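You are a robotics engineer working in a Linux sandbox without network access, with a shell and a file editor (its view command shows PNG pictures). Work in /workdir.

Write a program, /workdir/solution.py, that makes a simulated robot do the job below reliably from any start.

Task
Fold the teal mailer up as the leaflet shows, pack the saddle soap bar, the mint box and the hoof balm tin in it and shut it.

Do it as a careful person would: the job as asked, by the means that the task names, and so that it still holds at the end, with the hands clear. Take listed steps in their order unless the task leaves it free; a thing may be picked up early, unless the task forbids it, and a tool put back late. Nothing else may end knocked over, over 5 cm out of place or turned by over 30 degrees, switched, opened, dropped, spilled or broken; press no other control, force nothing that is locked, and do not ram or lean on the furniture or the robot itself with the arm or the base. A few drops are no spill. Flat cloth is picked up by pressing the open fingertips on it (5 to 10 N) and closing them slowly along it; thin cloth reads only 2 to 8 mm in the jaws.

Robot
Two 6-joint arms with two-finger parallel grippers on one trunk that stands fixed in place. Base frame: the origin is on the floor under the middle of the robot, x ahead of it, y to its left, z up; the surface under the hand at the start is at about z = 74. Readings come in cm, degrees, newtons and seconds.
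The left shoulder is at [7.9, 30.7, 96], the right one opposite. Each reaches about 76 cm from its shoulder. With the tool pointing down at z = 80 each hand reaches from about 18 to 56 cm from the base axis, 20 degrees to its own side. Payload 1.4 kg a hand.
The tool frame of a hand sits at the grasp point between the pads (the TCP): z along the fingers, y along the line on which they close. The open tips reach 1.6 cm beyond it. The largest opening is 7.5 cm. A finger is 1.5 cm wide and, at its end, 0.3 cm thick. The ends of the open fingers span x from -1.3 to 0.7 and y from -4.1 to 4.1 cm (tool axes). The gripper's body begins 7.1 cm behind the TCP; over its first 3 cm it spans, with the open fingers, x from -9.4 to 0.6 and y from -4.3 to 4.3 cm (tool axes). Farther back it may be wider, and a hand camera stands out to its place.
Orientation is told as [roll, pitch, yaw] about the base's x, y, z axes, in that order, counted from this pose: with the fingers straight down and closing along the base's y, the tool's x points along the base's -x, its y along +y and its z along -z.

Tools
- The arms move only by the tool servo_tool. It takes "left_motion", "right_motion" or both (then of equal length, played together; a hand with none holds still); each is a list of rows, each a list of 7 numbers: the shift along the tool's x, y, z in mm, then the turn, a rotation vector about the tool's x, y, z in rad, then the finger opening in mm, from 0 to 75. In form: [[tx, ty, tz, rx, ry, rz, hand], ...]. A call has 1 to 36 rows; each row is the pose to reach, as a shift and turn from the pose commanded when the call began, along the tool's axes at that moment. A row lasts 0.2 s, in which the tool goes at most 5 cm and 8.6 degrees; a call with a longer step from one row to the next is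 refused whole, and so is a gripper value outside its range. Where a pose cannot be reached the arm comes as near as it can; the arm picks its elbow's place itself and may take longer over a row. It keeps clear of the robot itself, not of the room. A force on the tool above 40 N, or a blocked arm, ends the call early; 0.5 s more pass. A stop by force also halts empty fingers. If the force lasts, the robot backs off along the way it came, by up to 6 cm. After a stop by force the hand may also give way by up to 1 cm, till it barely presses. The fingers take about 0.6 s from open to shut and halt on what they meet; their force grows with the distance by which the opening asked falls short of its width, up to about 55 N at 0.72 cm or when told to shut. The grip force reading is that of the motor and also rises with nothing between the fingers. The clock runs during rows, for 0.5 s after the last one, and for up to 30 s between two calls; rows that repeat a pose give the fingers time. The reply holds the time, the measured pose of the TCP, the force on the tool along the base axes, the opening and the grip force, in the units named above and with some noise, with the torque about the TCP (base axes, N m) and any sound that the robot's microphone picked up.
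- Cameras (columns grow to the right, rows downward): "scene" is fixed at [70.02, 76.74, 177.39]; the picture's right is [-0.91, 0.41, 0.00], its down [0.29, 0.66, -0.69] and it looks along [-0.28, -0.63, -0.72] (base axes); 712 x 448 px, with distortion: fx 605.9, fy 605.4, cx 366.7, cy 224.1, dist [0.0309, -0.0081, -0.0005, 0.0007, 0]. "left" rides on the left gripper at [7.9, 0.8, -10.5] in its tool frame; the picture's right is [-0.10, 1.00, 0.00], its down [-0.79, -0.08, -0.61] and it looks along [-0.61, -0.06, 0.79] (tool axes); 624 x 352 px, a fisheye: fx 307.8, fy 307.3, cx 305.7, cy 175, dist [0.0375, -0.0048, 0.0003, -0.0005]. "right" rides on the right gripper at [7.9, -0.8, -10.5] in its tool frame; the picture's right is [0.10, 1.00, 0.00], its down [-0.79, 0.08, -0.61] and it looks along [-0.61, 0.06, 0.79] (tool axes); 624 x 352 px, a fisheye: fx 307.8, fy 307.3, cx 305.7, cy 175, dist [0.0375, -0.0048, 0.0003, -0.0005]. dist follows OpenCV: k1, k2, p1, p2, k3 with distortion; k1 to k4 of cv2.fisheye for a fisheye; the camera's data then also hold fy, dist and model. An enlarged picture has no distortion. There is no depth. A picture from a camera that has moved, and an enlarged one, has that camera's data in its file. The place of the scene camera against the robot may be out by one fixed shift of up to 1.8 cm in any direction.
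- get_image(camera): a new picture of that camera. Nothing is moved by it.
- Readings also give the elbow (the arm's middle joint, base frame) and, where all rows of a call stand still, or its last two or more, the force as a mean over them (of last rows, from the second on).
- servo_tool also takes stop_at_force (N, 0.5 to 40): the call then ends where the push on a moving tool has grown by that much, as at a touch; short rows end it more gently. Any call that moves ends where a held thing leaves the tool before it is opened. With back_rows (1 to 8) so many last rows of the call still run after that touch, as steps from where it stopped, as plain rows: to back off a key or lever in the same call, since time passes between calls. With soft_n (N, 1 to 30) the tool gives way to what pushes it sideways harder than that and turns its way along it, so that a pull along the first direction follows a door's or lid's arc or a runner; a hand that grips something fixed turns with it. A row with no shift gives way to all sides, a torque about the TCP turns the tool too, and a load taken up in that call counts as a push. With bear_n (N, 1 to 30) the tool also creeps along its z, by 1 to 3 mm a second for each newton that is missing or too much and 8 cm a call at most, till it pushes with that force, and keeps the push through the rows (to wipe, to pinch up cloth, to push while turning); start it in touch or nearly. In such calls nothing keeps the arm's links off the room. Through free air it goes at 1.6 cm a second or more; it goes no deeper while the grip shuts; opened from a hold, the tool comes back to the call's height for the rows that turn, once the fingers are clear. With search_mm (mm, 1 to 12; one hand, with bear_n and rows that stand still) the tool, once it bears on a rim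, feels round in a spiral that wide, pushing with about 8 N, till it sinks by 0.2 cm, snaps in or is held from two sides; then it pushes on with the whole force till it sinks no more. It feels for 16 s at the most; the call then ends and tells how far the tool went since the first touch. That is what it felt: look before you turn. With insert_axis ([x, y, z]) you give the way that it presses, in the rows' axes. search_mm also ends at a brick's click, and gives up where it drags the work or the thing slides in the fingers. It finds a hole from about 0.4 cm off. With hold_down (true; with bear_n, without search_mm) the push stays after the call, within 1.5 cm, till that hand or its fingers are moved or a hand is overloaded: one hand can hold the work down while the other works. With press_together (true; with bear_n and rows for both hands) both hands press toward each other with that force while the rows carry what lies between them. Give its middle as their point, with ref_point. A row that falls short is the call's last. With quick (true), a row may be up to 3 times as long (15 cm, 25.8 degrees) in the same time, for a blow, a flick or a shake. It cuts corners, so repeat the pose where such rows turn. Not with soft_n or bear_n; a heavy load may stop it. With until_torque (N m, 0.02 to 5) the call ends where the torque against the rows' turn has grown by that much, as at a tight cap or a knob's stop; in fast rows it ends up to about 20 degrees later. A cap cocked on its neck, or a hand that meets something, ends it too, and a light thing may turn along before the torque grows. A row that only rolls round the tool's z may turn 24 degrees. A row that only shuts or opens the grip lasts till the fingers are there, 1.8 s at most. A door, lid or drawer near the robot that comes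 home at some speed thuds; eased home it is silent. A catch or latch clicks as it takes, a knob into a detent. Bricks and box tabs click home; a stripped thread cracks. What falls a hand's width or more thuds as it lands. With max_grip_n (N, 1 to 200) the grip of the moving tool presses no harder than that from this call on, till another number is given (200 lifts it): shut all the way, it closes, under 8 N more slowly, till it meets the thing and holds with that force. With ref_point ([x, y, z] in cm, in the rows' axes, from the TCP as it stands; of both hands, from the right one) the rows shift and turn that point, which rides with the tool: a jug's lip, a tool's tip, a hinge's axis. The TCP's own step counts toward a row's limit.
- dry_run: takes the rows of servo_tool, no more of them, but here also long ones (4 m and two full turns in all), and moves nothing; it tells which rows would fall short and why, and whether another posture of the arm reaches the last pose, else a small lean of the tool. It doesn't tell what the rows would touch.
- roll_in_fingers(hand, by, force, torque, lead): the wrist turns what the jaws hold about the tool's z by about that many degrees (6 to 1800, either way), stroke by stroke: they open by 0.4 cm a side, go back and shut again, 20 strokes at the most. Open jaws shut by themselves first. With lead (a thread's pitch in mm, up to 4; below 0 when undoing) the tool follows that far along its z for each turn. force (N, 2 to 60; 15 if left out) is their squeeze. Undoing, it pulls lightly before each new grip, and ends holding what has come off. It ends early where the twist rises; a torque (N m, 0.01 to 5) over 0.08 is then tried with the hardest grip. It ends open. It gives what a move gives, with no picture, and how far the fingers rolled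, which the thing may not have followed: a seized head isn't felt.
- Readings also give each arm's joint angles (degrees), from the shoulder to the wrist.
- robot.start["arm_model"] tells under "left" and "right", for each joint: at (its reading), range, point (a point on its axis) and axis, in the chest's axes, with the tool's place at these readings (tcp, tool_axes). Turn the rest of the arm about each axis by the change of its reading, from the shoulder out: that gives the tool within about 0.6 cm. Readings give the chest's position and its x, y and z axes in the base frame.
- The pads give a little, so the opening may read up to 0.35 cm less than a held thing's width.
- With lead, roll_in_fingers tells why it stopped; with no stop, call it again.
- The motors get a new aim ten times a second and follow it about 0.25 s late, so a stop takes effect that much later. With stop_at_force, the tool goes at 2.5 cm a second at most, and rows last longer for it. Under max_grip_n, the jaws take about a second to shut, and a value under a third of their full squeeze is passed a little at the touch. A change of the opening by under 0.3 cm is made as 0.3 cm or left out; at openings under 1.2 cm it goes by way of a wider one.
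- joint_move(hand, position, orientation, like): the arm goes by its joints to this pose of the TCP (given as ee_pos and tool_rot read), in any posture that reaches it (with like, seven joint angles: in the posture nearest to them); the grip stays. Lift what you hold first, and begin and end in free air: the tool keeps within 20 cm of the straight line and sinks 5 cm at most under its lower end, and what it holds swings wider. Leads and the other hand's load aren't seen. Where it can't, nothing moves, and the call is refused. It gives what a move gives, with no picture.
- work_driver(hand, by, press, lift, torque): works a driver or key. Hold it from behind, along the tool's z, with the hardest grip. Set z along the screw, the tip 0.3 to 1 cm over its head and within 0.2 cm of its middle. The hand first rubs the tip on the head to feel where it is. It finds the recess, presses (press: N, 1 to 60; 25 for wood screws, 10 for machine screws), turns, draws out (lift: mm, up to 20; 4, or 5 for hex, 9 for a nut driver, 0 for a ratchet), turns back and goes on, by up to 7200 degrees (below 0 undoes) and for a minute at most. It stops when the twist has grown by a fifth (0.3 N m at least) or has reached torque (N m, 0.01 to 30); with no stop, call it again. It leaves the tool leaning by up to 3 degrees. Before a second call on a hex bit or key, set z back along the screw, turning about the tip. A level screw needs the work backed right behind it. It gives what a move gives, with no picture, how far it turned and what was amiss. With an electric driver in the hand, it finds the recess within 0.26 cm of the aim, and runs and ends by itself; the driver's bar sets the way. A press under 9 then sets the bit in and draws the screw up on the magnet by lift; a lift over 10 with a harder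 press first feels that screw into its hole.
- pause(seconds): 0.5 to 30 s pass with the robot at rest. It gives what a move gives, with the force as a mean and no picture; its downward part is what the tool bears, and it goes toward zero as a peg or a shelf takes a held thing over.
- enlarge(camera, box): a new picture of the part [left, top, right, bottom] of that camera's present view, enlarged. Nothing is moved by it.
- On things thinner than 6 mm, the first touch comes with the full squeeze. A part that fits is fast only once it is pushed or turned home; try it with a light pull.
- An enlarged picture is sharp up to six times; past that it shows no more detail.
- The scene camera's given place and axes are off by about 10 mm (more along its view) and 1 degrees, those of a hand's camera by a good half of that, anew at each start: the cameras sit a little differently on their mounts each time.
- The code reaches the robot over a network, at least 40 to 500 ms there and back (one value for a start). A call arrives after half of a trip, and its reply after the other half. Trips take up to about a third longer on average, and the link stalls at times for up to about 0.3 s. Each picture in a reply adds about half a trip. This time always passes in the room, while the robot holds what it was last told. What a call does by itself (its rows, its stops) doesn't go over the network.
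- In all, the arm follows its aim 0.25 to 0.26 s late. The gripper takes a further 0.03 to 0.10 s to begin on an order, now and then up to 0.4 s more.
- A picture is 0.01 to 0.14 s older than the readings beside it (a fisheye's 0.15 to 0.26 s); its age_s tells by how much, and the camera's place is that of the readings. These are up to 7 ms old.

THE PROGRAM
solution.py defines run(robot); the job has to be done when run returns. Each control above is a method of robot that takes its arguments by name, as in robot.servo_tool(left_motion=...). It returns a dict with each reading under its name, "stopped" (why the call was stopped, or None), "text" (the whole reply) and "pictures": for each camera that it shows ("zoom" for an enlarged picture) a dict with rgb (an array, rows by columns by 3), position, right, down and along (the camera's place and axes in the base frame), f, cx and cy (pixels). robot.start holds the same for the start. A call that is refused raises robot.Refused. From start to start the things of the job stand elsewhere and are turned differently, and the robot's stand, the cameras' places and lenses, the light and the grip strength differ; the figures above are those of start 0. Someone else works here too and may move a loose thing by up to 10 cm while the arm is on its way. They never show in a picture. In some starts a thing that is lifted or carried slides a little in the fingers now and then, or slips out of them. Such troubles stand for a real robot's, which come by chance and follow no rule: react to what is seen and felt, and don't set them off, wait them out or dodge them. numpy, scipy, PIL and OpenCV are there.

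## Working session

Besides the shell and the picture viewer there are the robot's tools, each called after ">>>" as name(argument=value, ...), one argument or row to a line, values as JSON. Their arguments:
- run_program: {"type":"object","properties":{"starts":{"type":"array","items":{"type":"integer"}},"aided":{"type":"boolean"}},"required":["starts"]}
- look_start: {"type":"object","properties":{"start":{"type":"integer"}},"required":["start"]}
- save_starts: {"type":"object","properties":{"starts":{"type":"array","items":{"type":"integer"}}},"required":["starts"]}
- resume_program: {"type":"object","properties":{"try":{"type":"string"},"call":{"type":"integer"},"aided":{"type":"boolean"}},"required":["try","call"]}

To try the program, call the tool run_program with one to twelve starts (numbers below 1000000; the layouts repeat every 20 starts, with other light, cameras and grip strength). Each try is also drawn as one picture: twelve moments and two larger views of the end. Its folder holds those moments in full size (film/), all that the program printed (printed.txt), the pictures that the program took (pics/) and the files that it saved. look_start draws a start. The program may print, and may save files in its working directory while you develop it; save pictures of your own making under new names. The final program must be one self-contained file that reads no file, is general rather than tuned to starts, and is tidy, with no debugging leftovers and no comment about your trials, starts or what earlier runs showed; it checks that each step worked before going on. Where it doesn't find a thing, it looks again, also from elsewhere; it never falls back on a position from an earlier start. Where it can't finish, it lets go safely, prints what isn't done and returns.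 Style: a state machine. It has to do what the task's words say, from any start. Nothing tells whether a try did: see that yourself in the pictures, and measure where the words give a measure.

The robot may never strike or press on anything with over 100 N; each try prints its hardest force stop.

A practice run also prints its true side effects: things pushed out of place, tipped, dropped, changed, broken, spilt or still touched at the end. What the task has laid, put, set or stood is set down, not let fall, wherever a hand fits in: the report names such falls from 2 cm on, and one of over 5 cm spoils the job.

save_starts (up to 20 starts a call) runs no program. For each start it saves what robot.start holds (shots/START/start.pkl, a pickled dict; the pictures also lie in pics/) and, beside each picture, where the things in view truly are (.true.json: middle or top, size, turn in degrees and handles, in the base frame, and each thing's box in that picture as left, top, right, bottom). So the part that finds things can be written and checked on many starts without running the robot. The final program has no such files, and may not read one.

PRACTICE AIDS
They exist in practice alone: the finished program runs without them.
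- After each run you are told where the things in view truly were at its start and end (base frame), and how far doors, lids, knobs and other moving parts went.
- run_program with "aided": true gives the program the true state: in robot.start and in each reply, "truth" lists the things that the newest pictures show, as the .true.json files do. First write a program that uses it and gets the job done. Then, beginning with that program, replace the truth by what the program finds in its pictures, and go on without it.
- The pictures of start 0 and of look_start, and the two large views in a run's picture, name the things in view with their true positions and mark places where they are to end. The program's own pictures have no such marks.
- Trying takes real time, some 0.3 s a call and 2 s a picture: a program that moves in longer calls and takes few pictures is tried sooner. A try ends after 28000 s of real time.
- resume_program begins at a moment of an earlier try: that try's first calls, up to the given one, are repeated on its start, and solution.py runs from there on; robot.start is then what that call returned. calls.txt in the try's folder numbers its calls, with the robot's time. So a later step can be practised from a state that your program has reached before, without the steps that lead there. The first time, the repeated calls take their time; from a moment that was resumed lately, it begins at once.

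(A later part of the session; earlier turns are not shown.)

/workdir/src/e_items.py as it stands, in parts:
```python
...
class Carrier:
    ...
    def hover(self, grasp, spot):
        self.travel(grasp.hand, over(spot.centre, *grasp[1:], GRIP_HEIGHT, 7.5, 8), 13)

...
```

```bash
cd /workdir; cat src/b_model.py
```

```text
# ---------------------------------------------------------------- the mailer

CARD = 0.27
HALF_WIDTH, HALF_DEPTH, HEIGHT = 9.33, 5.15, 6.3
EAR_HINGE, EAR_END = 8.99, 13.58
WING_HINGE, WING_END = 8.21, 13.5
FRONT_END, LID_HINGE, TUCK_HINGE, TUCK_END = 11.39, 11.44, 21.48, 27.12
TOP_HINGE, INNER_HINGE, INNER_END = 15.63, 16.3, 22.23
LID_LENGTH = TUCK_HINGE - LID_HINGE

Panel = namedtuple('Panel', 'parent pivot axis outline')


def mailer_panels():
    """The blank's panels, parents first, with their outlines as they lie flat."""
    panels = {}

    def add(name, parent, pivot, axis, outline):
        panels[name] = Panel(parent, vec(*pivot, CARD / 2), vec(*axis, 0), np.array(outline, float))

    def both(half):
        return half + [(-x, y) for x, y in half[::-1]]

    add('base', None, (0, 0), (1, 0), both([(HALF_WIDTH, -HALF_DEPTH), (HALF_WIDTH, HALF_DEPTH)]))
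    add('front', 'base', (0, -HALF_DEPTH), (-1, 0),
        both([(0.3, -10.34), (0.8, -10.6), (1.12, -FRONT_END), (EAR_HINGE, -FRONT_END), (EAR_HINGE, -HALF_DEPTH)]))
    add('back', 'base', (0, HALF_DEPTH), (1, 0), both([(EAR_HINGE, HALF_DEPTH), (EAR_HINGE, LID_HINGE)]))
    add('lid', 'back', (0, LID_HINGE), (1, 0), both([(WING_HINGE, LID_HINGE), (WING_HINGE, TUCK_HINGE)]))
    add('tuck', 'lid', (0, TUCK_HINGE), (1, 0),
        both([(7.68, TUCK_HINGE), (7.68, 24.9), (7.52, 25.75), (7.0, 26.52), (6.28, 26.98), (5.5, TUCK_END)]))
    ear = [(EAR_HINGE, 5.5), (13.2, 5.5), (EAR_END, 5.88), (EAR_END, 9.62), (11.15, 11.04), (EAR_HINGE, 11.18)]
    flaps = [
        ('front ear', 'front', EAR_HINGE, [(x, -y) for x, y in ear[::-1]]),
        ('back ear', 'back', EAR_HINGE, ear),
        ('wing', 'lid', WING_HINGE, [(WING_HINGE, 11.78), (9.43, 12.02), (10.68, 12.72), (11.78, 13.7),
                                     (12.8, 14.95), (WING_END, 16), (WING_END, 18.8), (WING_HINGE, 20.78)]),
        ('outer', 'base', HALF_WIDTH, [(HALF_WIDTH, -HALF_DEPTH), (9.8, -5.28), (TOP_HINGE, -5.28),
                                       (TOP_HINGE, 5.28), (9.8, 5.28), (HALF_WIDTH, HALF_DEPTH)]),
        ('top', '{} outer', TOP_HINGE, [(TOP_HINGE, -4.86), (INNER_HINGE, -4.83),
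                                        (INNER_HINGE, 4.83), (TOP_HINGE, 4.86)]),
        ('inner', '{} top', INNER_HINGE, [(INNER_HINGE, -4.83), (INNER_END, -4.5),
                                          (INNER_END, 4.5), (INNER_HINGE, 4.83)])]
    for hand, side in SIDE.items():
        for name, parent, hinge, outline in flaps:
            add(f'{hand} {name}', parent.format(hand), (side * hinge, 0), (0, -side),
                [(side * x, y) for x, y in outline[::side]])
    return panels


PANELS = mailer_panels()
NAMES = list(PANELS)
PLACE, CREASES = ['x', 'y', 'yaw'], NAMES[1:]
CHART_SCALE, CHART_HALF = 40, 30


def panel_chart():
    """A raster of the flat blank that holds each panel's number, and -1 beside the card."""
    chart = np.full((2 * CHART_HALF * CHART_SCALE,) * 2, -1, np.int16)
    for number, panel in reversed(list(enumerate(PANELS.values()))):
        cv2.fillPoly(chart, [np.round((panel.outline + CHART_HALF) * CHART_SCALE).astype(np.int32)], number)
    return chart


CHART = panel_chart()


def panel_at(points):
    cell = np.clip((points[..., :2] + CHART_HALF) * CHART_SCALE + 0.5, 0, len(CHART) - 1).astype(int)
    return CHART[cell[..., 1], cell[..., 0]]


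def rim_samples(step=0.45):
    """Points on both faces along all panels' rims: panel number, place on the flat blank, direction."""
    rows = []
    for number, panel in enumerate(PANELS.values()):
        for a, b in zip(panel.outline, np.roll(panel.outline, -1, 0)):
            count = int(np.linalg.norm(b - a) / step)
            rows += [(number, *(a + (b - a) * (i + 0.5) / count), z, *unit(b - a), 0)
                     for i in range(count) for z in (0, CARD)]
    rows = np.array(rows)
    rows = rows[(np.abs(rows[:, 1]) < INNER_END - 0.1) | (np.abs(rows[:, 2]) > 1.3)]      # the tabs are white
    return rows[:, 0].astype(int), rows[:, 1:4], rows[:, 4:]


RIM_PANEL, RIM_POINT, RIM_DIRECTION = rim_samples()


class Mailer:
    """The mailer's place on the table (x, y, yaw) and the angle of each crease."""

    def __init__(self, values):
        self.values = {**dict.fromkeys(CREASES, 0.0), **values}
        self.R, self.origin = rot(EZ, self['yaw']), vec(self['x'], self['y'], TABLE)
        frames = {'base': (self.R, self.origin)}
        for name, fold in zip(CREASES, rotvec([PANELS[name].axis * self[name] for name in CREASES])):
            (R, t), pivot = frames[PANELS[name].parent], PANELS[name].pivot
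            frames[name] = R @ fold, t + R @ (pivot - fold @ pivot)
        self.turns, self.shifts = (np.array(part) for part in zip(*frames.values()))

    def __getitem__(self, key):
        return self.values[key]

    def but(self, changes):
        return Mailer({**self.values, **changes})

    def toward(self, goal, part=1.0):
        """The mailer as it is folded, so far on its way to the goal's place."""
        return self.but({key: self[key] + part * wrap(goal[key] - self[key]) for key in PLACE})

    def near(self, other, distance, angle):
        return np.linalg.norm(self.origin - other.origin) < distance and abs(wrap(self['yaw'] - other['yaw'])) < angle

    def world(self, point):
        return self.origin + np.asarray(point, float) @ self.R.T

    def local(self, point):
        return (point - self.origin) @ self.R

    def place(self, numbers, points):
        """Where points of the flat blank, each on its panel, now are in the room."""
        return np.einsum('...ij,...j->...i', self.turns[numbers], points) + self.shifts[numbers]

    def cast(self, eye, rays, memory=None):
        """For each ray: the distance to the card, and whether it meets a teal face there and not a cut edge.
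        memory keeps each panel's last result for the same rays."""
        memory = {} if memory is None else memory
        distance, teal = np.full(len(rays), np.inf), np.zeros(len(rays), bool)
        for number, (turn, shift) in enumerate(zip(self.turns, self.shifts)):
            key = turn.tobytes() + shift.tobytes()
            if memory.get(number, [None])[0] != key:
                memory[number] = key, *meet_panel(number, (eye - shift) @ turn, rays @ turn)
            _, index, reach, face = memory[number]
            nearer = reach < distance[index]
            distance[index[nearer]], teal[index[nearer]] = reach[nearer], face[nearer]
        return distance, teal


def meet_panel(number, eye, rays):
    """The rays, in the flat blank's frame, that meet this panel: their numbers, distances, and which meet its face."""
    faces = (vec(0, CARD)[:, None] - eye[2]) / (rays[:, 2] + 1e-9)
    near, far = faces.min(0), faces.max(0)
    first, second = (panel_at(eye[:2] + rays[:, :2] * reach[:, None]) for reach in (near, far))
    index = np.flatnonzero(((first == number) | (second == number)) & (near > 0))
    return index, np.where(first == number, near, far)[index], first[index] >= 0


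# ---------------------------------------------------------------- pictures

class View:
    """A hand camera's picture with the camera's pose and the joint readings that go with it."""

    def __init__(self, hand, picture, q, lead, pose):
        self.hand, self.q, self.lead = hand, q, lead
        self.eye, self.axes = pose
        self.focal, self.centre = vec(picture['f'], picture['fy']), vec(picture['cx'], picture['cy'])
        self.lens = np.r_[np.asarray(picture['dist'])[::-1], 1]
        self.rgb = np.asarray(picture['rgb'])
        colour = self.rgb.astype(np.float32)
        red, green, blue = np.moveaxis(colour, -1, 0)
        bright = colour.mean(-1)
        self.teal = ((green + blue) / 2 - red) / (bright + 20)
        smooth = cv2.blur(colour, (3, 3))
        grey = (np.ptp(smooth, axis=-1) < 0.2 * bright + 8) & (smooth @ vec(-0.5, 1, -0.5) < 0.07 * bright + 4) & (bright < 130)
        robot = cv2.morphologyEx(grey.astype(np.uint8), cv2.MORPH_OPEN, np.ones((5, 5), np.uint8))
        self.hidden = cv2.dilate(robot, np.ones((7, 7), np.uint8)).astype(np.float32)
        self.warmth = (smooth[..., 0] - smooth[..., 2]) / (smooth.mean(-1) + 20)

    def project(self, points, pose=None):
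        eye, axes = pose or (self.eye, self.axes)
        p = (points - eye) @ axes
        off = np.linalg.norm(p[..., :2], axis=-1, keepdims=True) + 1e-9
        angle = np.minimum(np.arctan2(off, p[..., 2:]), 1.6)
        return self.centre + self.focal * p[..., :2] / off * angle * np.polyval(self.lens, angle ** 2)

    def rays(self, pixels):
        p = (pixels - self.centre) / self.focal
        off = angle = np.linalg.norm(p, axis=-1, keepdims=True) + 1e-9
        for _ in range(5):
            angle = off / np.polyval(self.lens, np.minimum(angle, 1.6) ** 2)
        return np.concatenate([p / off * np.sin(angle), np.cos(angle)], -1) @ self.axes.T


def sample(image, pixels, outside=np.nan):
    pixels = np.ascontiguousarray(pixels, np.float32)
    return cv2.remap(image, pixels, None, cv2.INTER_LINEAR, borderMode=cv2.BORDER_CONSTANT, borderValue=outside)


Edges = namedtuple('Edges', 'index target normal offset found')


def match_edges(view, mailer, reach, chosen=None):
    """Where the teal ends in the picture, within reach pixels of each rim point that should show it."""
    index = np.arange(len(RIM_PANEL)) if chosen is None else np.flatnonzero(chosen)
    points = mailer.place(RIM_PANEL[index], RIM_POINT[index])
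    pixels = view.project(points)
    along = view.project(mailer.place(RIM_PANEL[index], RIM_POINT[index] + 0.1 * RIM_DIRECTION[index])) - pixels
    normal = unit(along)[:, ::-1] * [1, -1]
    sides = np.concatenate([pixels - 0.7 * normal, pixels + 0.7 * normal])
    distance, teal = (part.reshape(2, -1) for part in mailer.cast(view.eye, view.rays(sides)))
    keep = (teal[0] != teal[1]) & (distance.min(0) > np.linalg.norm(points - view.eye, axis=1) - 0.6)
    keep &= (sample(view.hidden, pixels[None], 1)[0] < 0.5) & (np.linalg.norm(along, axis=1) > 0.2)
    index, pixels, normal = index[keep], pixels[keep], (normal * np.where(teal[:1].T, 1, -1))[keep]
    if not len(index):
        return Edges(index, pixels, normal, np.zeros(0), np.zeros(0, bool))
    steps = np.arange(-reach - 2.5, reach + 2.6, 0.5)
    profile = np.nan_to_num(sample(view.teal, pixels[:, None] + normal[:, None] * steps[:, None]))
    drop = profile[:, :-4] - profile[:, 4:]
    score = np.where(profile[:, :-10] > 0.2, drop[:, 3:-3], 0) * (1 - 0.3 * np.abs(steps[5:-5]) / reach)
    best, row = score.argmax(1), np.arange(len(index))
    before, peak, after = (drop[row, best + k] for k in (2, 3, 4))
    offset = steps[5:-5][best] + 0.25 * np.clip((before - after) / np.minimum(before - 2 * peak + after, -1e-6), -2, 2)
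    return Edges(index, pixels + normal * offset[:, None], normal, offset, score[row, best] > 0.1)


def edge_errors(view, mailer, edges, pose=None):
    pixels = view.project(mailer.place(RIM_PANEL[edges.index], RIM_POINT[edges.index]), pose)
    return ((pixels - edges.target) * edges.normal).sum(1)[edges.found]


def robust_step(errors, x, spread, scale):
    """Two reweighted Gauss-Newton steps on errors(x), with x held near 0 by its spread; also x's information."""
    for _ in range(2):
        error = errors(x)
        jacobian = np.stack([(errors(x + step) - error) / 0.01 for step in 0.01 * np.eye(len(x))], 1)
        weighted = jacobian.T / (1 + (error / scale) ** 2) / (4 * scale) ** 2
        information = weighted @ jacobian
        x = x - np.linalg.solve(information + np.diag(spread ** -2.0), weighted @ error + x / spread ** 2)
    return x, information


def nudged(pose, x):
    return pose[0] + x[:3], rotvec(x[3:]) @ pose[1]


def fit_camera(view, mailer):
    """Moves the view's camera till the mailer fits its picture; gives the count of edge points that agree."""
    start, x = (view.eye, view.axes), np.zeros(6)
    for reach in (36, 28, 20, 14, 9, 5, 3, 2):
        edges = match_edges(view, mailer, reach)
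        x, view.information = robust_step(lambda y: edge_errors(view, mailer, edges, nudged(start, y)),
                                          x, vec(2, 2, 2, 5, 5, 5), max(reach / 4, 0.6))
        view.eye, view.axes = nudged(start, x)
    agree = (np.abs(edge_errors(view, mailer, edges)) < 1.2).sum()
    return agree if agree > 0.7 * len(edges.index) else 0


MAP_STEP = 0.5
MAP_X, MAP_Y = np.arange(0, 90, MAP_STEP), np.arange(-75, 75, MAP_STEP)
MAP_POINTS = np.stack([*np.meshgrid(MAP_X, MAP_Y), np.full((len(MAP_Y), len(MAP_X)), TABLE)], -1)
POSE_NOISE = np.diag(vec(0.05, 0.05, 0.05, 0.12, 0.12, 0.12) ** 2)


def search_blank(views):
    """The flat blank's rough place, by sliding its shape over the pictures as laid on the table."""
    evidence = 0
    for view in views:
        pixels = view.project(MAP_POINTS)
        evidence = evidence + np.clip(5 * sample(view.teal, pixels, 0), -1, 1) * (sample(view.hidden, pixels, 1) < 0.5)
    evidence = np.pad(evidence.astype(np.float32), 60)
    grid = np.stack([*np.meshgrid(*[np.arange(-60, 61) * MAP_STEP] * 2), np.zeros((121, 121))], -1)
    results = []
    for yaw in range(-180, 180, 4):
        shape = (panel_at(grid @ rot(EZ, yaw)) >= 0).astype(np.float32)
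        scores = cv2.matchTemplate(evidence, 2 * shape - cv2.dilate(shape, np.ones((13, 13))), cv2.TM_CCORR)
        _, score, _, (column, row) = cv2.minMaxLoc(scores)
        results.append((score / shape.sum(), MAP_X[column], MAP_Y[row], yaw))
    score, x, y, yaw = max(results)
    return Mailer({'x': x, 'y': y, 'yaw': yaw}) if score > 0.3 else None


def calibrate(arms, sessions):
    """Fits both arms' errors to sessions of (blank, views whose cameras were fitted to that blank). Gives the
    blanks' true places and each view's misfit; the views' cameras are moved along with their blank."""
    seen = [(number, view, blank.local(view.eye), blank.R.T @ view.axes,
             np.linalg.cholesky(np.linalg.inv(np.linalg.inv(view.information + 1e-3 * np.eye(6)) + POSE_NOISE)).T)
            for number, (blank, views) in enumerate(sessions) for view in views]
    count = 2 * len(Arm.PRIOR)

    def misfits(x):
        for arm, errors in zip(arms.values(), x[:count].reshape(2, -1)):
            arm.errors = Arm.PRIOR + errors * Arm.SPREAD
        rows = []
        for number, view, eye, axes, weight in seen:
            *origin, yaw = x[count:].reshape(-1, 3)[number]
            R, arm = rot(EZ, yaw), arms[view.hand]
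            view.eye, view.axes = vec(*origin, TABLE) + R @ eye, R @ axes
            eye, axes = arm.camera(view.q + arm.deviation(view.q, view.lead))
            rows.append(weight @ np.r_[eye - view.eye, logrot(axes @ view.axes.T)])
        return np.array(rows)

    first = np.r_[np.ravel([(arm.errors - Arm.PRIOR) / Arm.SPREAD for arm in arms.values()]),
                  [blank[key] for blank, _ in sessions for key in PLACE]]
    x = least_squares(lambda y: np.r_[misfits(y).ravel(), y[:count]], first, method='lm', ftol=1e-4).x
    misfit = np.sqrt((misfits(x) ** 2).mean(1))
    return [blank.but(dict(zip(PLACE, place))) for (blank, _), place in zip(sessions, x[count:].reshape(-1, 3))], misfit


class Evidence:
    """Rays through a picture, each weighted by how well a teal face would explain its pixels."""

    def __init__(self, view, centre):
        typical = np.percentile(np.r_[view.teal[view.teal > 0.25], 0.5], 70)
        teal = np.clip(view.teal / typical, 0, 1)
        smooth, free = cv2.GaussianBlur(teal, (0, 0), 2.5), view.hidden < 0.5
        grid = np.zeros_like(free)
        grid[3::6, 3::6] = True
        rim = (np.abs(teal - smooth) > 0.12) & (smooth > 0.15) & (np.indices(teal.shape).sum(0) % 3 == 0)
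        weight = 36 * grid * np.clip(4 * teal - 2.2, -1, 0.7) + 15 * rim * (teal - smooth)
        rows, columns = np.nonzero((grid | rim) & free)
        rays = view.rays(np.c_[columns, rows])
        near = np.linalg.norm(np.cross(centre - view.eye, rays), axis=1) < 27
        self.eye, self.rays, self.weight, self.memory = view.eye, rays[near], weight[rows, columns][near], {}

    def score(self, mailer):
        return self.weight[mailer.cast(self.eye, self.rays, self.memory)[1]].sum()


def search_near(views, expected):
    """The rough place of a mailer that is folded as expected but has been moved."""
    evidence, shifts = [Evidence(view, expected.origin) for view in views], np.arange(-12, 13, 4)
    return max((expected.but({'x': expected['x'] + x, 'y': expected['y'] + y, 'yaw': expected['yaw'] + yaw})
                for x in shifts for y in shifts for yaw in range(-45, 46, 15)),
               key=lambda mailer: sum(part.score(mailer) for part in evidence))


RANGES = {'front': (0, 120), 'back': (0, 120), 'lid': (-70, 95), 'tuck': (-20, 120), 'ear': (-70, 130),
          'wing': (-40, 130), 'outer': (0, 92), 'top': (0, 100), 'inner': (0, 110)}
SIDE_STATES = [(0, 0, 0), (15, 0, 5), (45, 5, 10), (45, 20, 60), (60, 40, 80), (75, 60, 100), (90, 84, 96)]


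def alternatives(mailer, name):
    """Other ways in which this crease, and those that go with it, may stand."""
    *hand, kind = name.split()
    angles = np.arange(*RANGES[kind], 5.0)
    changes = [{name: angle} for angle in angles]
    if kind == 'back':
        changes += [{'back': angle, 'lid': mailer['lid'] + share * (mailer['back'] - angle)}
                    for angle in angles for share in (1, 1.5) if abs(mailer['back'] - angle) < 25]
    if kind == 'lid':
        changes += [{'lid': angle, 'tuck': 180 - angle} for angle in np.arange(60, 92, 2.5)]
    if kind == 'outer':
        changes += [dict(zip(side_creases(*hand), state)) for state in SIDE_STATES]
    return changes


def side_creases(hand):
    return [f'{hand} {part}' for part in ('outer', 'top', 'inner', 'front ear', 'back ear')]


def fit_edges(views, mailer, creases, reach):
    """Fits the mailer, and a little each camera, to the edges in the pictures; also gives the share that agree."""
    keys, edges = PLACE + creases, [match_edges(view, mailer, reach) for view in views]
    spread = np.r_[2, 2, 5, np.full(len(creases), 6), np.tile(vec(0.1, 0.1, 0.1, 0.25, 0.25, 0.25), len(views))]

    def moved(x):
        return mailer.but({key: mailer[key] + change for key, change in zip(keys, x)})

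    def errors(x):
        shape, nudges = moved(x), x[len(keys):].reshape(-1, 6)
        return np.concatenate([edge_errors(view, shape, found, nudged((view.eye, view.axes), nudge))
                               for view, found, nudge in zip(views, edges, nudges)])

    x = robust_step(errors, np.zeros(len(spread)), spread, max(reach / 5, 0.6))[0]
    return moved(x), (np.abs(errors(x)) < 1.5).sum() / max(sum(len(found.index) for found in edges), 150)


def own_edges(view, mailer, name):
    """A judge of how well one panel's rim meets those edges in the picture that no other panel explains."""
    own = RIM_PANEL == NAMES.index(name)
    others = match_edges(view, mailer, 3, ~own)
    taken = KDTree(others.target[others.found])

    def judge(other):
        edges = match_edges(view, other, 4, own)
        return (taken.query(edges.target[edges.found])[0] > 4).sum() - (~edges.found).sum()

    return judge


def estimate(views, expected, creases):
    """The mailer as the pictures show it, and the share of its edges that they bear out.
    The other creases, and those that can't be seen, stay as expected."""
    evidence = [Evidence(view, expected.world(vec(0, 4, 4))) for view in views]

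    def best(mailer, changes, judges=()):
        def merit(other):
            surprise = np.minimum([abs(other[name] - expected[name]) for name in creases], 30).sum()
            sunk = np.maximum(TABLE - 0.4 - other.place(RIM_PANEL[::20], RIM_POINT[::20])[:, 2], 0).sum()
            return (sum(part.score(other) for part in evidence) + 20 * sum(judge(other) for judge in judges)
                    - 5 * surprise - 100 * sunk)

        return max([mailer] + [mailer.but(change) for change in changes], key=merit)

    mailer = expected
    for sizes, reaches in (((4, 2, 1, 0.5), (10, 7, 5)), ((0.5,), (6, 5, 4, 3)), ((), (4, 3, 2))):
        for size in sizes:
            before = None
            while mailer is not before:
                before, mailer = mailer, best(mailer, [{key: mailer[key] + sign * size * (3 if key == 'yaw' else 1)}
                                                       for key in PLACE for sign in (-1, 1)])
        for name in creases:
            judges = [own_edges(view, mailer, name) for view in views if not sizes]
            mailer = best(mailer, alternatives(mailer, name), judges)
        for reach in reaches:
            mailer, agreement = fit_edges(views, mailer, creases, reach)
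    return mailer, agreement


# ---------------------------------------------------------------- the table and the things on it

def on_map(layer, points):
    cells = np.round((points[..., :2] - MAP_POINTS[0, 0, :2]) / MAP_STEP).astype(int)
    return layer[np.clip(cells[..., 1], 0, len(MAP_Y) - 1), np.clip(cells[..., 0], 0, len(MAP_X) - 1)]


def depth_inside(region):
    """Each map cell's distance from the region's rim, above 0 inside."""
    inside, outside = (cv2.distanceTransform(part.astype(np.uint8), cv2.DIST_L2, 5) for part in (region, ~region))
    return MAP_STEP * (inside - outside)


class Ground:
    """Maps of how far each place lies inside the table top, and before whatever stands behind the free top."""

    def __init__(self, views, blank):
        top = panel_at(blank.local(MAP_POINTS)) >= 0
        for view in views:
            wood = np.median([np.percentile(other.warmth[other.hidden < 0.5], 75) for other in views if other.hand == view.hand])
            top |= sample(view.warmth, view.project(MAP_POINTS), 0) > 0.58 * wood
        top = depth_inside(depth_inside(depth_inside(top) > 0.9) > -5.5) > 4.5
        parts = cv2.connectedComponents(top.astype(np.uint8))[1]
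        top = parts == on_map(parts, blank.origin)
        behind = np.any([on_map(top, share * MAP_POINTS) for share in np.arange(0.5, 1, 0.05)], 0)
        self.table, self.room = depth_inside(top), depth_inside(top | ~behind)


Item = namedtuple('Item', 'name length width height colour slot')
Spot = namedtuple('Spot', 'centre heading fit')
ITEMS = [Item('saddle soap bar', 7.2, 4.4, 1.8, 'yellow', -4.0),
         Item('mint box', 7.6, 4.0, 1.7, 'red', 1.4),
         Item('hoof balm tin', 5.0, 5.0, 1.8, 'green', 5.0)]


def tint(view, item):
    """How much each pixel speaks for this thing (1) or against it (-1); card and fingers may hide it."""
    red, green, blue = np.moveaxis(np.log(cv2.GaussianBlur(view.rgb.astype(np.float32), (0, 0), 0.7) + 4), -1, 0)
    reddish, yellowish = red - green, green - blue
    card = (view.teal > 0.3) & (blue - red > 0.65 * (green - red))
    shown = {'yellow': (yellowish - 2 * reddish > 0.28) & (reddish > -0.08) & (yellowish > 0.55),
             'red': (reddish - yellowish > 0.1) & (reddish > 0.3),
             'green': (reddish + yellowish < 0.24) & ~card & (view.hidden < 0.5)}[item.colour]
    shown = cv2.morphologyEx(shown.astype(np.uint8), cv2.MORPH_CLOSE, np.ones((5, 5), np.uint8))
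    return np.select([shown > 0, view.hidden > 0.5, card], [1, 0, -0.2], -1).astype(np.float32)


def beside_item(item, places, points):
    """How far points (level, n, 2) lie outside the thing, seen from above, for each of its places (x, y, heading)."""
    x, y = np.moveaxis(points[:, None] - places[:, None, :2], -1, 0)
    if item.length == item.width:
        return np.hypot(x[0], y[0]) - item.width / 2        # a tin's wall mirrors the table: only its top counts
    cos, sin = cosd(places[:, 2:]), sind(places[:, 2:])
    return np.maximum(np.abs(cos * x + sin * y) - item.length / 2, np.abs(cos * y - sin * x) - item.width / 2).min(0)


def fit_item(item, view, image, guess):
    """Fits the thing's outline to the pixels round guess, a point on its top."""
    distance = np.linalg.norm(guess - view.eye)
    offsets = np.linspace(-8, 8, 80) * view.focal[0] / distance
    pixels = view.project(guess) + np.stack(np.meshgrid(offsets, offsets), -1)
    rays, depths = view.rays(pixels.reshape(-1, 2)), guess[2] - view.eye[2] - np.linspace(0, item.height, 4)
    points = (view.eye + depths[:, None, None] * rays / np.minimum(rays[:, 2:], -0.05))[..., :2]
    near = np.linalg.norm(points[0] - guess[:2], axis=1) < 8
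    points, votes = points[:, near], sample(image, pixels, 0).ravel()[near]

    def best(places):
        return places[(np.clip(0.5 - beside_item(item, places, points) / 0.25, 0, 1) @ votes).argmax()]

    around = np.stack(np.meshgrid(*[vec(0, -1, 1)] * 3), -1).reshape(-1, 3)
    place = best(np.array([vec(*guess[:2], heading) + 1.2 * step for heading in range(0, 180, 15) for step in around[::3]]))
    for size in (0.8, 0.4, 0.4, 0.2, 0.2, 0.1, 0.1, 0.05):
        place = best(place + around * size * vec(1, 1, 15))
    beside = beside_item(item, place[None], points)[0]
    inside, ring = votes[beside < 0], votes[(beside > 0.6) & (beside < 2)]
    fit = inside.sum() / (len(inside) + 1) - 1.5 * (ring > 0.5).sum() / ((np.abs(ring) > 0.1).sum() + 1) - distance / 300
    return Spot(vec(*place[:2], guess[2] - item.height), place[2], fit)


def find_item(item, views, allowed, floor=0.0):
    """Where the thing lies, among the points that allowed() lets pass, by the view that shows it best; or None."""
    top, spots = MAP_POINTS + (floor + item.height) * EZ, []
    for view in views:
        image = tint(view, item)
        disc = cv2.blur((sample(image, view.project(top), 0) > 0.5).astype(np.float32), (7, 7))
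        promise = (disc - 2 * cv2.blur(disc, (25, 25))) * allowed(top)
        for _ in range(3):
            if promise.max() > 0.1:
                guess = top.reshape(-1, 3)[promise.argmax()]
                spots.append(fit_item(item, view, image, guess))
                promise[np.linalg.norm(top - guess, axis=-1) < 6] = 0
    return max((spot for spot in spots if spot.fit > 0.25 and allowed(spot.centre)), key=lambda spot: spot.fit, default=None)
```

```bash
cd /workdir; cat src/a_base.py; for s in 0 3 4 8; do echo "=== $s"; cat runs/104_start$s/printed.txt | cut -c1-170 | head -120; done 2>/dev/null | head -0; ls runs | tail -12
```

```text
"""Folds the teal mailer, packs the soap, the mint box and the tin in it and shuts it.

Lengths are in cm, angles in degrees, forces in N. The mailer's frame has its origin on the table
under the middle of the base, X to the right, Y toward the lid and Z up.
"""
import re
from collections import Counter, namedtuple

import cv2
import numpy as np
from scipy.optimize import least_squares
from scipy.spatial import KDTree
from scipy.spatial.transform import Rotation

TABLE = 74.0
HANDS = ('left', 'right')
SIDE = {'left': -1, 'right': 1}
OTHER = {'left': 'right', 'right': 'left'}
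EX, EY, EZ = np.eye(3)


class Setback(Exception):
    """A step did not work out; it may be tried again after a new look."""


# ---------------------------------------------------------------- geometry

def vec(*values):
    return np.array(values, float)


def unit(v):
    return np.asarray(v, float) / (np.linalg.norm(v, axis=-1, keepdims=True) + 1e-12)


def sind(angle):
    return np.sin(np.radians(angle))


def cosd(angle):
    return np.cos(np.radians(angle))


def wrap(angle, period=360):
    return (angle + period / 2) % period - period / 2


def rotvec(v):
    return Rotation.from_rotvec(v, degrees=True).as_matrix()


def logrot(R):
    return Rotation.from_matrix(R).as_rotvec(degrees=True)


def rot(axis, angle):
    return rotvec(np.multiply.outer(angle, axis))


DOWN = np.diag([-1.0, 1.0, -1.0])


def tool(yaw=0.0, lean=(0.0, 0.0)):
    """Attitude in the mailer's frame. At yaw 0 the camera is at the front and the fingers close
    along X; lean tells by how many degrees the tips then point toward X and Y."""
    return rotvec([lean[1], -lean[0], 0]) @ rot(EZ, yaw + 90) @ DOWN


# ---------------------------------------------------------------- arms

JOINT_LOW = vec(-148, -88, 2, -88, 2, -118)
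JOINT_HIGH = vec(173, 118, 175, 88, 178, 118)
STIFFNESS = np.radians(vec(80, 80, 80, 10, 10, 10))     # N m per degree
DEAD_BAND = vec(0.38, 1.15, 0.87, 0.85, 0.9, 0.9)       # by so much friction holds a joint back
DROOP = vec(0, 0.1, 0.14, 0.1, 0, 0)
BACKLASH = vec(0.2, 0.12, 0.06, 0.1, 0.1, 0.08)
UPPER_ARM, FOREARM, WRIST_LINK, HAND_LINK = 26.4, vec(24.5, 0, 6), 7.4, vec(4.4, 0, 16.63)
LINK_MASSES = vec(1.3, 1.0, 0.45, 0.4, 0.6)
FLANGE = np.array([[0, 0, 1.0], [0, 1, 0], [-1, 0, 0]])
TIP = vec(0, 0, 1.6)
HULL = np.array([(x, y, z, 0.3) for x in (-9.4, 0.6) for y in (-4.3, 4.3) for z in (-7.1, -10.1)]
                + [(7.9, 0, -10.5, 2.9), (-4.4, 0, -13, 3.1), (-4.4, 0, -16.6, 3.5)])      # balls: x, y, z, radius

Chain = namedtuple('Chain', 'tcp R origins axes')


def arm_base(side):
    return vec(6, -30 * side, 96)


def forward(side, q):
    """The tool's pose and each joint's origin and axis for angles q (..., 6)."""
    q1, q2, q3, q4, q5, q6 = np.moveaxis(np.asarray(q, float), -1, 0)
    R1 = rot(EZ, side * q1)
    R3 = R1 @ rot(EY, q2 + q3 - 90)
    R4 = R3 @ rot(EY, q4)
    R5 = R4 @ rot(EZ, -side * (q5 - 90))
    R = R5 @ rot(EX, side * q6) @ FLANGE
    shoulder = arm_base(side) + 2 * R1[..., 0]
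    elbow = shoulder + UPPER_ARM * (R1 @ rot(EY, q2))[..., 2]
    knuckle = elbow + R3 @ FOREARM
    wrist = knuckle + WRIST_LINK * R4[..., 0]
    origins = [shoulder - 2 * R1[..., 0], shoulder, elbow, knuckle, wrist, wrist]
    axes = [side * R1[..., 2], R1[..., 1], R1[..., 1], R1[..., 1], -side * R4[..., 2], side * R5[..., 0]]
    return Chain(wrist + R @ HAND_LINK, R, np.stack(origins, -2), np.stack(axes, -2))


def inverse(side, tcp, R):
    """Joint angles for a pose of the tool, and their least distance from a limit (below 0: out of reach)."""
    wrist = tcp - R @ HAND_LINK - arm_base(side)
    swing = np.degrees(np.arctan2(wrist[1], wrist[0]))
    pitch, yaw, roll = Rotation.from_matrix(rot(EZ, -swing) @ R @ FLANGE.T).as_euler('YZX', degrees=True)
    out = np.hypot(*wrist[:2]) - 2 - WRIST_LINK * cosd(pitch)
    up = wrist[2] + WRIST_LINK * sind(pitch)
    span, fore = np.hypot(out, up), np.linalg.norm(FOREARM)

    def corner(a, b, c):
        return np.degrees(np.arccos(np.clip((a * a + b * b - c * c) / (2 * a * b), -1, 1)))

    q2 = 90 - np.degrees(np.arctan2(up, out)) - corner(UPPER_ARM, span, fore)
    q3 = 180 - corner(UPPER_ARM, fore, span) + np.degrees(np.arctan2(FOREARM[2], FOREARM[0]))
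    q = vec(side * swing, q2, q3, pitch - q2 - q3 + 90, 90 - side * yaw, side * roll)
    return q, min((q - JOINT_LOW).min(), (JOINT_HIGH - q).min(), 4 * (UPPER_ARM + fore - span - 0.5))


def trunk_clearance(side, q, gap):
    """How far the hand, its camera and its wrist keep from the platform and the arms' columns."""
    chain = forward(side, q)
    hull = np.vstack([HULL, [(0, y * (gap / 2 + 0.3), 1.6, 0.3) for y in (-1, 1)]])
    balls = np.vstack([chain.tcp + hull[:, :3] @ chain.R.T, chain.origins[4] - 5.8 * side * chain.axes[4]])
    platform = np.linalg.norm(np.maximum(np.abs(balls - vec(0, 0, 80)) - vec(17.3, 43, 5), 0), axis=1)
    beside = np.hypot(balls[:, 0] - 6, np.abs(balls[:, 1]) - 30) - 6.5
    column = np.hypot(np.maximum(beside, 0), np.maximum(balls[:, 2] - 98, 0))
    return (np.minimum(platform, column) - np.r_[hull[:, 3], 3.7]).min()


def joint_torques(chain, point, force):
    """N m at each joint for a force at a point."""
    return (chain.axes * np.cross(point - chain.origins, force)).sum(-1) / 100


def weight_torques(chain):
    _, shoulder, elbow, knuckle, wrist, _ = chain.origins
    centres = [(shoulder + elbow) / 2, (elbow + knuckle) / 2, knuckle, wrist, wrist + 8 * chain.R[:, 2]]
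    return sum(joint_torques(chain, centre, -9.81 * mass * EZ) * (np.arange(6) <= last)
               for centre, mass, last in zip(centres, LINK_MASSES, (1, 2, 2, 3, 5)))


class Arm:
    """What lies between an arm's readings and its true pose: joint offsets, sag and the camera's seat."""

    PRIOR = np.r_[np.zeros(6), 0, 0.1, 0.3, 0.3, 0.3, 0, np.zeros(6)]
    SPREAD = np.r_[1, 1, 1.5, 3, 3, 3, 1e-3, 0.15, 0.3, 0.5, 0.5, 1e-3, 0.4, 0.4, 0.4, 0.7, 0.7, 0.7]

    def __init__(self, hand, start):
        self.side = SIDE[hand]
        self.errors = self.PRIOR.copy()
        chain, picture = forward(self.side, read_joints(start, hand)), start['pictures'][hand]
        self.seat = chain.R.T @ (picture['position'] - chain.tcp), chain.R.T @ picture_axes(picture)

    def deviation(self, q, lead):
        sag = self.errors[6:12] * weight_torques(forward(self.side, q))
        return self.errors[:6] + sag - BACKLASH * lead / DEAD_BAND

    def camera(self, q_true):
        chain = forward(self.side, q_true)
        position, axes = self.seat[0] + self.errors[12:15], self.seat[1] @ rotvec(self.errors[15:])
        return chain.tcp + chain.R @ position, chain.R @ axes


def read_joints(reply, hand):
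    return np.array(reply[hand + '_joint angles'], float)[[0, 1, 3, 4, 5, 6]]


def picture_axes(picture):
    return Rotation.from_matrix(np.stack([picture[k] for k in ('right', 'down', 'along')], 1)).as_matrix()


100_start14
101_start5
102_start17
103_start17
104_start0
104_start11
104_start12
104_start3
104_start4
104_start6
104_start8
104_start9
```

```bash
cd /workdir
for s in 3 8; do echo "=== $s"; cut -c1-150 runs/104_start$s/printed.txt | head -60; done
```

```text
=== 3
=== 8
```

```bash
cd /workdir; for s in 0 4; do echo "=== $s"; cut -c1-150 runs/104_start$s/printed.txt | grep -v "^  saw" | head -150; done
```

```text
=== 0
=== 4
```

```bash
cd /workdir; cat dev/sum.py; ls runs/104_start3 | head -40; python3 dev/sum.py 104 2>/dev/null | cut -c1-1800 | head -60
```

```text
"""sum.py RUN [-v]: compact logs of a run"""
import sys,glob,re
KEY={'crease':'front back lw rw','back_wall':'back lid lbe rbe','front_wall':'front back lfe rfe','ears':'front back lfe lbe rfe rbe','side':'front back','tuck':'lid tuck lw rw','wing':'lid tuck lw rw','close':'back lid tuck lw rw','press':'back lid tuck lw rw','pack':'lid','shift':'','calibrate':'','lock':''}
for d in sorted(glob.glob(f'/workdir/runs/{sys.argv[1]}*')):
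    out=[]; st=''
    for l in open(d+'/log.txt'):
        l=l.rstrip()
        if m:=re.match(r'(\d+) t(\d+) (\S+) ?(.*)',l): st=m[3]; out.append(f"\n {m[1]} {m[3]}{' '+m[4].split()[-1] if m[4] else ''}:" if st in('survey','crease','ears','pack','tuck') and not(st=='ears' and 'ears' in ''.join(out[-4:])) else f" | {m[1]} {m[3]}{' '+m[4].split()[-1] if m[4] else ''}:")
        elif m:=re.match(r'  saw a(\S+) (M\S+) ([^|]*)(?:\| \[(.*?)\] ?(.*))?',l):
            v=dict(p.split('=') for p in m[3].split()); keys=KEY.get(st,'').split()
            if st=='side': keys+=[h+p for h in 'lr' for p in 'oti' if h+p in v and v[h+p]!='90' and abs(int(v[h+p]))>9]
            err=[e for e in (m[5] or '').split() if not re.match(r'[lr][ti][+-](\d|1[0-2])$',e) and not re.match(r'\w+[+-][5-7]$',e)]
            pe=[float(x) for x in (m[4] or '0').split()]
            out.append(' '+' '.join(([m[2]] if st in('shift','calibrate','side','close') else [])+[f'{k}{v[k]}' for k in keys if k in v]+(['a'+m[1]] if float(m[1])<.7 else [])+(['ERR']+err if err else [])+([f'PERR{pe}'] if max(map(abs,pe[:2]))>.5 else [])))
        elif m:=re.match(r'  find (\w+) (None|\[(.*?)\] (\S+) f(\S+))',l): out.append(f" {m[1][0]}"+('-' if m[2]=='None' else '('+','.join(f'{float(x):.0f}' if st!='pack' or abs(float(m[3].split()[0]))>9 else f'{float(x):.1f}' for x in m[3].split())+(f' f{m[5]}' if float(m[5])<.5 else '')+')'))
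        elif 'heard: click' in l: out.append(' click')
        elif 'left the tool' in l and st in('side','close','lock'): pass
        elif m:=re.match(r'  cal (\d+) of (\d+).*off (.*)',l): out.append(f' cal{m[1]}/{m[2]}{m[3].replace("  "," ")}')
        elif l.startswith('   !'): out.append(' ['+re.sub(r"\['stopped.*|; the commanded.*",'',l[3:])[:110]+']')
        elif l.startswith('    '):
            if '-v' in sys.argv: out.append('\n'+l)
        else: out.append(' '+l.strip())
    print(d.split('/')[-1]+re.sub(r'( \w\([^)]*\))\1+',r'\1',''.join(out)))
calls.txt
ck_016.pkl
ck_030.pkl
ck_041.pkl
ck_052.pkl
ck_063.pkl
ck_071.pkl
ck_074.pkl
ck_081.pkl
ck_084.pkl
ck_091.pkl
ck_094.pkl
ck_102.pkl
ck_105.pkl
ck_112.pkl
ck_115.pkl
ck_122.pkl
ck_125.pkl
ck_135.pkl
ck_146.pkl
ck_157.pkl
film
film.png
log.txt
pics
printed.txt
rec_015_cal.pkl
rec_016_findh.pkl
rec_016_findm.pkl
rec_016_finds.pkl
rec_019_findm.pkl
rec_021_findm.pkl
rec_029_findm.pkl
rec_041_look.pkl
rec_052_look.pkl
rec_063_look.pkl
rec_074_look.pkl
rec_084_look.pkl
rec_094_look.pkl
rec_105_look.pkl
104_start0
 0 survey: cal7/10[ 0.15 -0.19 -2.7 ] s(64,7) m(43,11) b(25,-45) places M(38.5,0.0,-90)  M(38.5,4.0,-90)  right | 16 park bar: s(56,15) s(53,24) | 32 park box: m(43,11) m(56,27) | 46 shift: M(36.3,-1.6,-97) | 57 shift: M(37.6,-0.3,-94) | 68 calibrate: cal18/18[ 0.42 -1.42 -3.2 ] M(37.8,-1.0,-94)
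 111 crease: front19 back37 rw11 | 140 shift: M(38.4,3.1,-91) | 147 back_wall: back88 lid-40 lbe-42 rbe-42 | 164 shift: M(38.7,3.7,-92) | 171 front_wall: front88 back86 lfe-19 rfe-18
 184 ears left: front88 back80 lfe99 lbe96 rfe-19 rbe-39 | 204 ears right: front89 back67 lfe100 lbe96 rfe99 rbe91 | 224 side right: click M(40.6,4.2,-91) front88 back89 | 253 side left: M(41.1,4.1,-92) front88 back89 lo92 lt95 ERR lt+17 | 279 shift: M(39.5,3.9,-91) ERR lt+15 | 289 lock left: click 
 297 pack bar: s(53,23) s- pack saddle soap bar - the saddle soap bar is not in the fingers | 306 look: 
 309 pack bar: s(54,22) s(53,23) s- lid-46
 330 pack bar: s(41,7) s(41,7 f0.44) s(41,7) s(43,8) s(42,8) s- s- lid-47 PERR[0.83, -0.01, 0.76] | 357 shift: M(38.5,4.3,-90)
 367 pack bar: s(39,-5 f0.41) s- s(39,-5 f0.39) s- s(40,-5 f0.42) s- s(40,-5 f0.40) s- s(39,-5 f0.35) s- s(39,-5 f0.38) s- pack saddle soap bar - the saddle soap bar could not be taken | 399 look:  Not done: pack saddle soap bar and what follows it. end 402 t1074
104_start11
 0 survey: cal8/10[ 0.79 0.21 -0.12] s(35,31) m(55,30) b(42,-27) places M(36.5,0.0,-90)  M(38.5,0.0,-90)  right | 16 park bar: s(35,31) s(38,37) | 30 park tin: b(42,-28) b(42,-27) b(45,-37) | 44 shift: M(36.4,0.9,-84) | 55 shift: M(36.5,0.3,-87) | 63 calibrate: cal18/18[ 0.5 -0.03 -0.48] M(36.4,0.1,-88)
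 106 crease: front19 back36 rw10 | 135 shift: M(38.0,0.1,-89) | 142 back_wall: back85 lid-38 lbe-27 rbe-27 | 159 front_wall: front88 back85 lfe-21 rfe-21
 172 ears left: front88 back76 lfe97 lbe97 rfe-21 rbe-24 | 192 ears right: front89 back66 lfe100 lbe97 rfe102 rbe90 | 212 side right: click M(40.3,0.2,-90) front89 back89 | 242 side left: click M(41.2,-0.3,-91) front89 back90 | 268 shift: M(39.3,-0.3,-91)
 278 pack bar: s(38,37) s(-4.5,1.5) lid-48
 296 pack box: m(55,30) m(57,22 f0.34) m(57,22) m(58,22) m(57,22) m(0.9,1.4) lid-48
 321 pack tin: b(45,-38) b(44,-37) b(4.2,-0.4) lid-47
 344 tuck: lid-4 tuck76 lw94 rw7 | 379 wing right: lid-15 tuck76 lw94 rw85 | 397 wing right: lid-16 tuck76 lw94 rw102 | 414 shift: M(39.2,-0.4,-91) ERR tuck+12 | 424 square_wing right:  | 433 close: M(38.8,-0.6,-91) back92 lid89 tuck105 lw90 rw90 end 448 t1318
104_start12
 0 survey: cal9/10[ 0.11 -0.38 -0.96] s(58,18) m(31,22) b(38,-45) places M(38.5,0.0,-90)  M(38.5,0.0,-90)  right | 16 park bar: s(53,28) | 32 park box: m(31,22) m(38,37) | 46 shift: M(38.1,-2.5,-82) | 56 shift: M(38.7,-0.6,-87) | 66 calibrate: cal18/18[ 0.16 -0.74 -1.73] M(38.6,-1.0,-88)
 109 crease: front18 back33 rw13 | 139 back_wall: back84 lid-39 lbe-27 rbe-26 | 156 front_wall: front88 back85 lfe-21 rfe-20
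 169 ears left: front88 back75 lfe100 lbe95 rfe-21 rbe-24 | 189 ears right: front89 back66 lfe101 lbe95 rfe102 rbe91 | 209 side right: click M(40.8,-0.0,-89) front89 back89 | 238 shift: M(39.2,-0.1,-90) | 248 side left: click M(40.0,-0.8,-90) front89 back90
 273 pack bar: s(53,28) s(53,27) s(-4.6,1.5) lid-48
 291 pack box: m(39,37) m(38,37) m(1.0,1.5) lid-48
 309 pack tin: b(38,-45) b(37,-45) b(4.9,-4.2 f0.32) lid-47 | 332 shift: M(39.2,-0.4,-91)
 342 tuck: lid-5 tuck76 lw96 rw7 | 377 wing right: lid-16 tuck87 lw95 rw89 a0.68 | 395 square_wing left: a0.69 ERR tuck+14 | 404 close: M(39.3,-0.4,-91) back92 lid87 tuck104 lw90 rw90 end 419 t1157
104_start3
 0 survey: cal8/10[-0.79 -0.11 0.04] s(54,31) m(47,20) b(27,-42) places M(29.5,0.0,-90)  M(36.5,6.0,-90)  right | 16 park box: m(47,20) m(44,43) | 30 shift: M(25.5,0.5,-102) | 41 shift: M(26.7,0.1,-99) | 52 shift: M(27.8,0.0,-97) | 63 shift: [! 70 stopped in row 3 (right hand): the arm was blocked (hand on something outside)] shift - stopped in row 3 (right hand): the arm was blocked (hand on something outside); the commanded pose is now the measured one | 71 look:  | 74 shift: [! 80 stopped in row 4 (right hand): the arm was blocked (hand on something outside)] shift - stopped in row 4 (right hand): the arm was blocked (hand on something outside); the commanded pose is now the measured one | 81 look:  | 84 shift: [! 90 stopped in row 5 (right hand): the arm was blocked (hand on something outside)] shift - stopped in row 5 (right hand): the arm was blocked (hand on something outside); the commanded pose is now the measured one | 91 look:  | 94 shift: [! 101 stopped in row 4 (right hand): the arm was blocked (hand on something outside)] shift - stopped in row 4 (right hand): the arm was blocked (hand on something outside); the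 commanded pose is now the measured one | 102 look:  | 105 shift: [! 111 stopped in row 5 (right hand): the arm was blocked (hand on something outside)] shift - stopped in row 5 (right hand): the arm was blocked (hand on something outside); the commanded pose is now the measured one | 112 look:  | 115 shift: [! 121 stopped in row 5 (right hand): the arm was blocked (hand on something outside)] shift - stopped in row 5 (right hand): the arm was blocked (hand on something outside); the commanded pose is now the measured one | 122 look:  | 125 shift: M(27.0,0.1,-101) | 135 shift: M(27.0,0.3,-102) | 146 shift: M(26.3,0.2,-104) Not done: shift and what f
104_start4
 0 survey: cal8/10[ 1.05 -0.26 -1.07] s(54,22) m(25,25) b(43,-36) places M(37.5,0.0,-90)  M(38.5,0.0,-90)  right | 16 shift: M(35.3,0.0,-100) | 27 shift: M(36.4,0.1,-96) | 38 shift: M(36.2,0.1,-96) | 49 shift: M(37.0,-0.1,-94) | 60 calibrate: cal18/18[ 0.76 -0.41 -0.81] M(36.9,-0.1,-94)
 103 crease: front19 back37 rw14 | 133 back_wall: back88 lid-40 lbe-42 rbe-43 | 150 shift: M(38.2,-0.0,-92) | 157 front_wall: front87 back87 lfe-13 rfe-14
 170 ears left: front87 back81 lfe99 lbe96 rfe-14 rbe-40 | 190 ears right: front87 back68 lfe100 lbe96 rfe103 rbe88 | 210 side right: click M(41.1,0.4,-90) front88 back89 | 239 shift: M(39.1,-0.4,-91) | 249 side left: click M(39.8,-1.1,-91) front89 back90
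 275 pack bar: s- s(54,22) s- s(54,22) s- s(54,22) s- s(54,22) s- s(54,22) s- pack saddle soap bar - the saddle soap bar could not be taken | 304 look: 
 307 pack bar: s(54,22) s- s(54,22) s- s(54,22) s- s(54,22) s- s(54,22) s- s(54,22) s- pack saddle soap bar - the saddle soap bar could not be taken | 339 look: 
 342 pack bar: s(54,22) s- s(54,22) s- s(54,22) s- s(54,22) s- s(54,22) s- s(54,22) s- pack saddle soap bar - the saddle soap bar could not be taken | 374 look: 
 377 pack bar: s(54,22) s- s(54,22) s- s(54,22) s- s(54,22) s- s(54,22) s- s(54,22) s- pack saddle soap bar - the saddle soap bar could not be taken | 409 look:  Not done: pack saddle soap bar and what follows it. end 412 t1072
104_start6
 0 survey: cal9/10[ 0.74 -0.02 -0.15] s(52,35) m(46,51) b(59,-6) places M(38.5,0.0,-90)  M(38.5,0.0,-90)  right | 16 park tin: b(58,-6) b(51,-29) | 30 shift: M(39.4,2.5,-87) | 40 shift: M(38.9,0.5,-90) | 51 calibrate: cal18/18[ 0.39 -0.05 0.07] M(38.7,0.4,-90)
 94 crease: front19 back35 rw10 | 123 back_wall: back85 lid-37 lbe-30 rbe-30 | 140 front_wall: front89 back86 lfe-23 rfe-23
 153 ears left: front89 back77 lfe98 lbe96 rfe-24 rbe-28 | 173 ears right: front89 back65 lfe99 lbe96 rfe102 rbe89 | 193 side right: click M(40.9,1.3,-90) front89 back90 | 222 shift: M(39.2,-0.2,-90) | 232 side left: click M(39.7,-0.7,-91) front89 back90
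 258 pack bar: s(51,35) s(-4.6,0.9) lid-49
 276 pack box: m(46,51) m(45,51) m(1.0,1.2) lid-48
 294 pack tin: b(51,-29) b(4.5,-0.4) lid-47
 317 tuck: lid-4 tuck74 lw91 rw6 | 352 shift: M(39.5,-0.4,-91) | 362 wing right: lid-16 tuck74 lw92 rw83 | 380 wing right: lid-17 tuck75 lw92 rw102 | 397 square_wing right:  | 406 close: M(40.3,-0.3,-89) back92 lid87 tuck90 lw90 rw90 end 420 t1122
104_start8
 0 survey: cal9/10[0.27 0.39 0.41] s(55,22) m(30,15) b(48,-34) places M(36.5,0.0,-90)  M(38.5,0.0,-90)  right | 16 park box: m(30,14) m(42,37) | 30 shift: M(36.5,-2.1,-112) | 39 shift: M(35.4,-0.0,-100) | 49 shift: M(34.7,0.4,-98) | 60 shift: M(35.0,0.1,-98) | 71 shift: M(34.1,0.3,-101) | 82 shift: M(34.7,0.0,-100) | 93 shift: M(34.4,0.3,-99) | 103 shift: M(34.4,-0.0,-101) | 114 shift: M(34.1,0.5,-101) | 125 shift: M(34.8,-0.0,-99) | 136 shift: M(34.2,0.3,-100) | 147 shift: M(34.7,0.1,-100) Not done: shift and what follows it. end 158 t391
104_start9
 0 survey: cal9/10[-0.22 -0.67 -1.12] s(61,22) m(34,26) b(32,-39) places M(38.5,0.0,-90)  M(38.5,0.0,-90)  right | 16 park box: m(34,26) m(35,26 f0.43) m(40,37) | 30 shift: M(38.6,-0.4,-95) | 41 shift: M(38.6,-0.1,-92) | 49 calibrate: cal18/18[-0.38 -0.66 -1.08] M(38.5,-0.1,-92)
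 92 crease: front19 back35 rw12 | 122 back_wall: back88 lid-39 lbe-43 rbe-43 | 139 shift: M(38.7,0.0,-92) | 146 front_wall: front87 back87 lfe-17 rfe-17
 159 ears left: front88 back81 lfe101 lbe98 rfe-17 rbe-40 | 179 ears right: front88 back68 lfe102 lbe98 rfe108 rbe89 ERR rfe+8 | 199 side right: click M(41.4,0.6,-90) front88 back89 | 229 shift: M(39.1,-0.2,-90) | 239 side left: click M(39.6,-1.0,-90) front89 back89
 266 pack bar: s(55,32) s(-4.6,0.8) lid-45
 286 pack box: m(40,37) m(1.2,1.6) lid-50
 304 pack tin: b(32,-39) b(31,-39 f0.26) b(4.7,-0.1 f0.47) lid-50
 327 tuck: lid-5 tuck77 lw89 rw7 | 363 wing right: lid-18 tuck78 lw91 rw84 | 381 wing right: lid-18 tuck78 lw90 rw102 | 398 shift: M(39.2,-0.4,-90) | 408 square_wing right:  | 417 close: M(38.6,-0.8,-91) back92 lid89 tuck105 lw90 rw90 end 431 t1176
```

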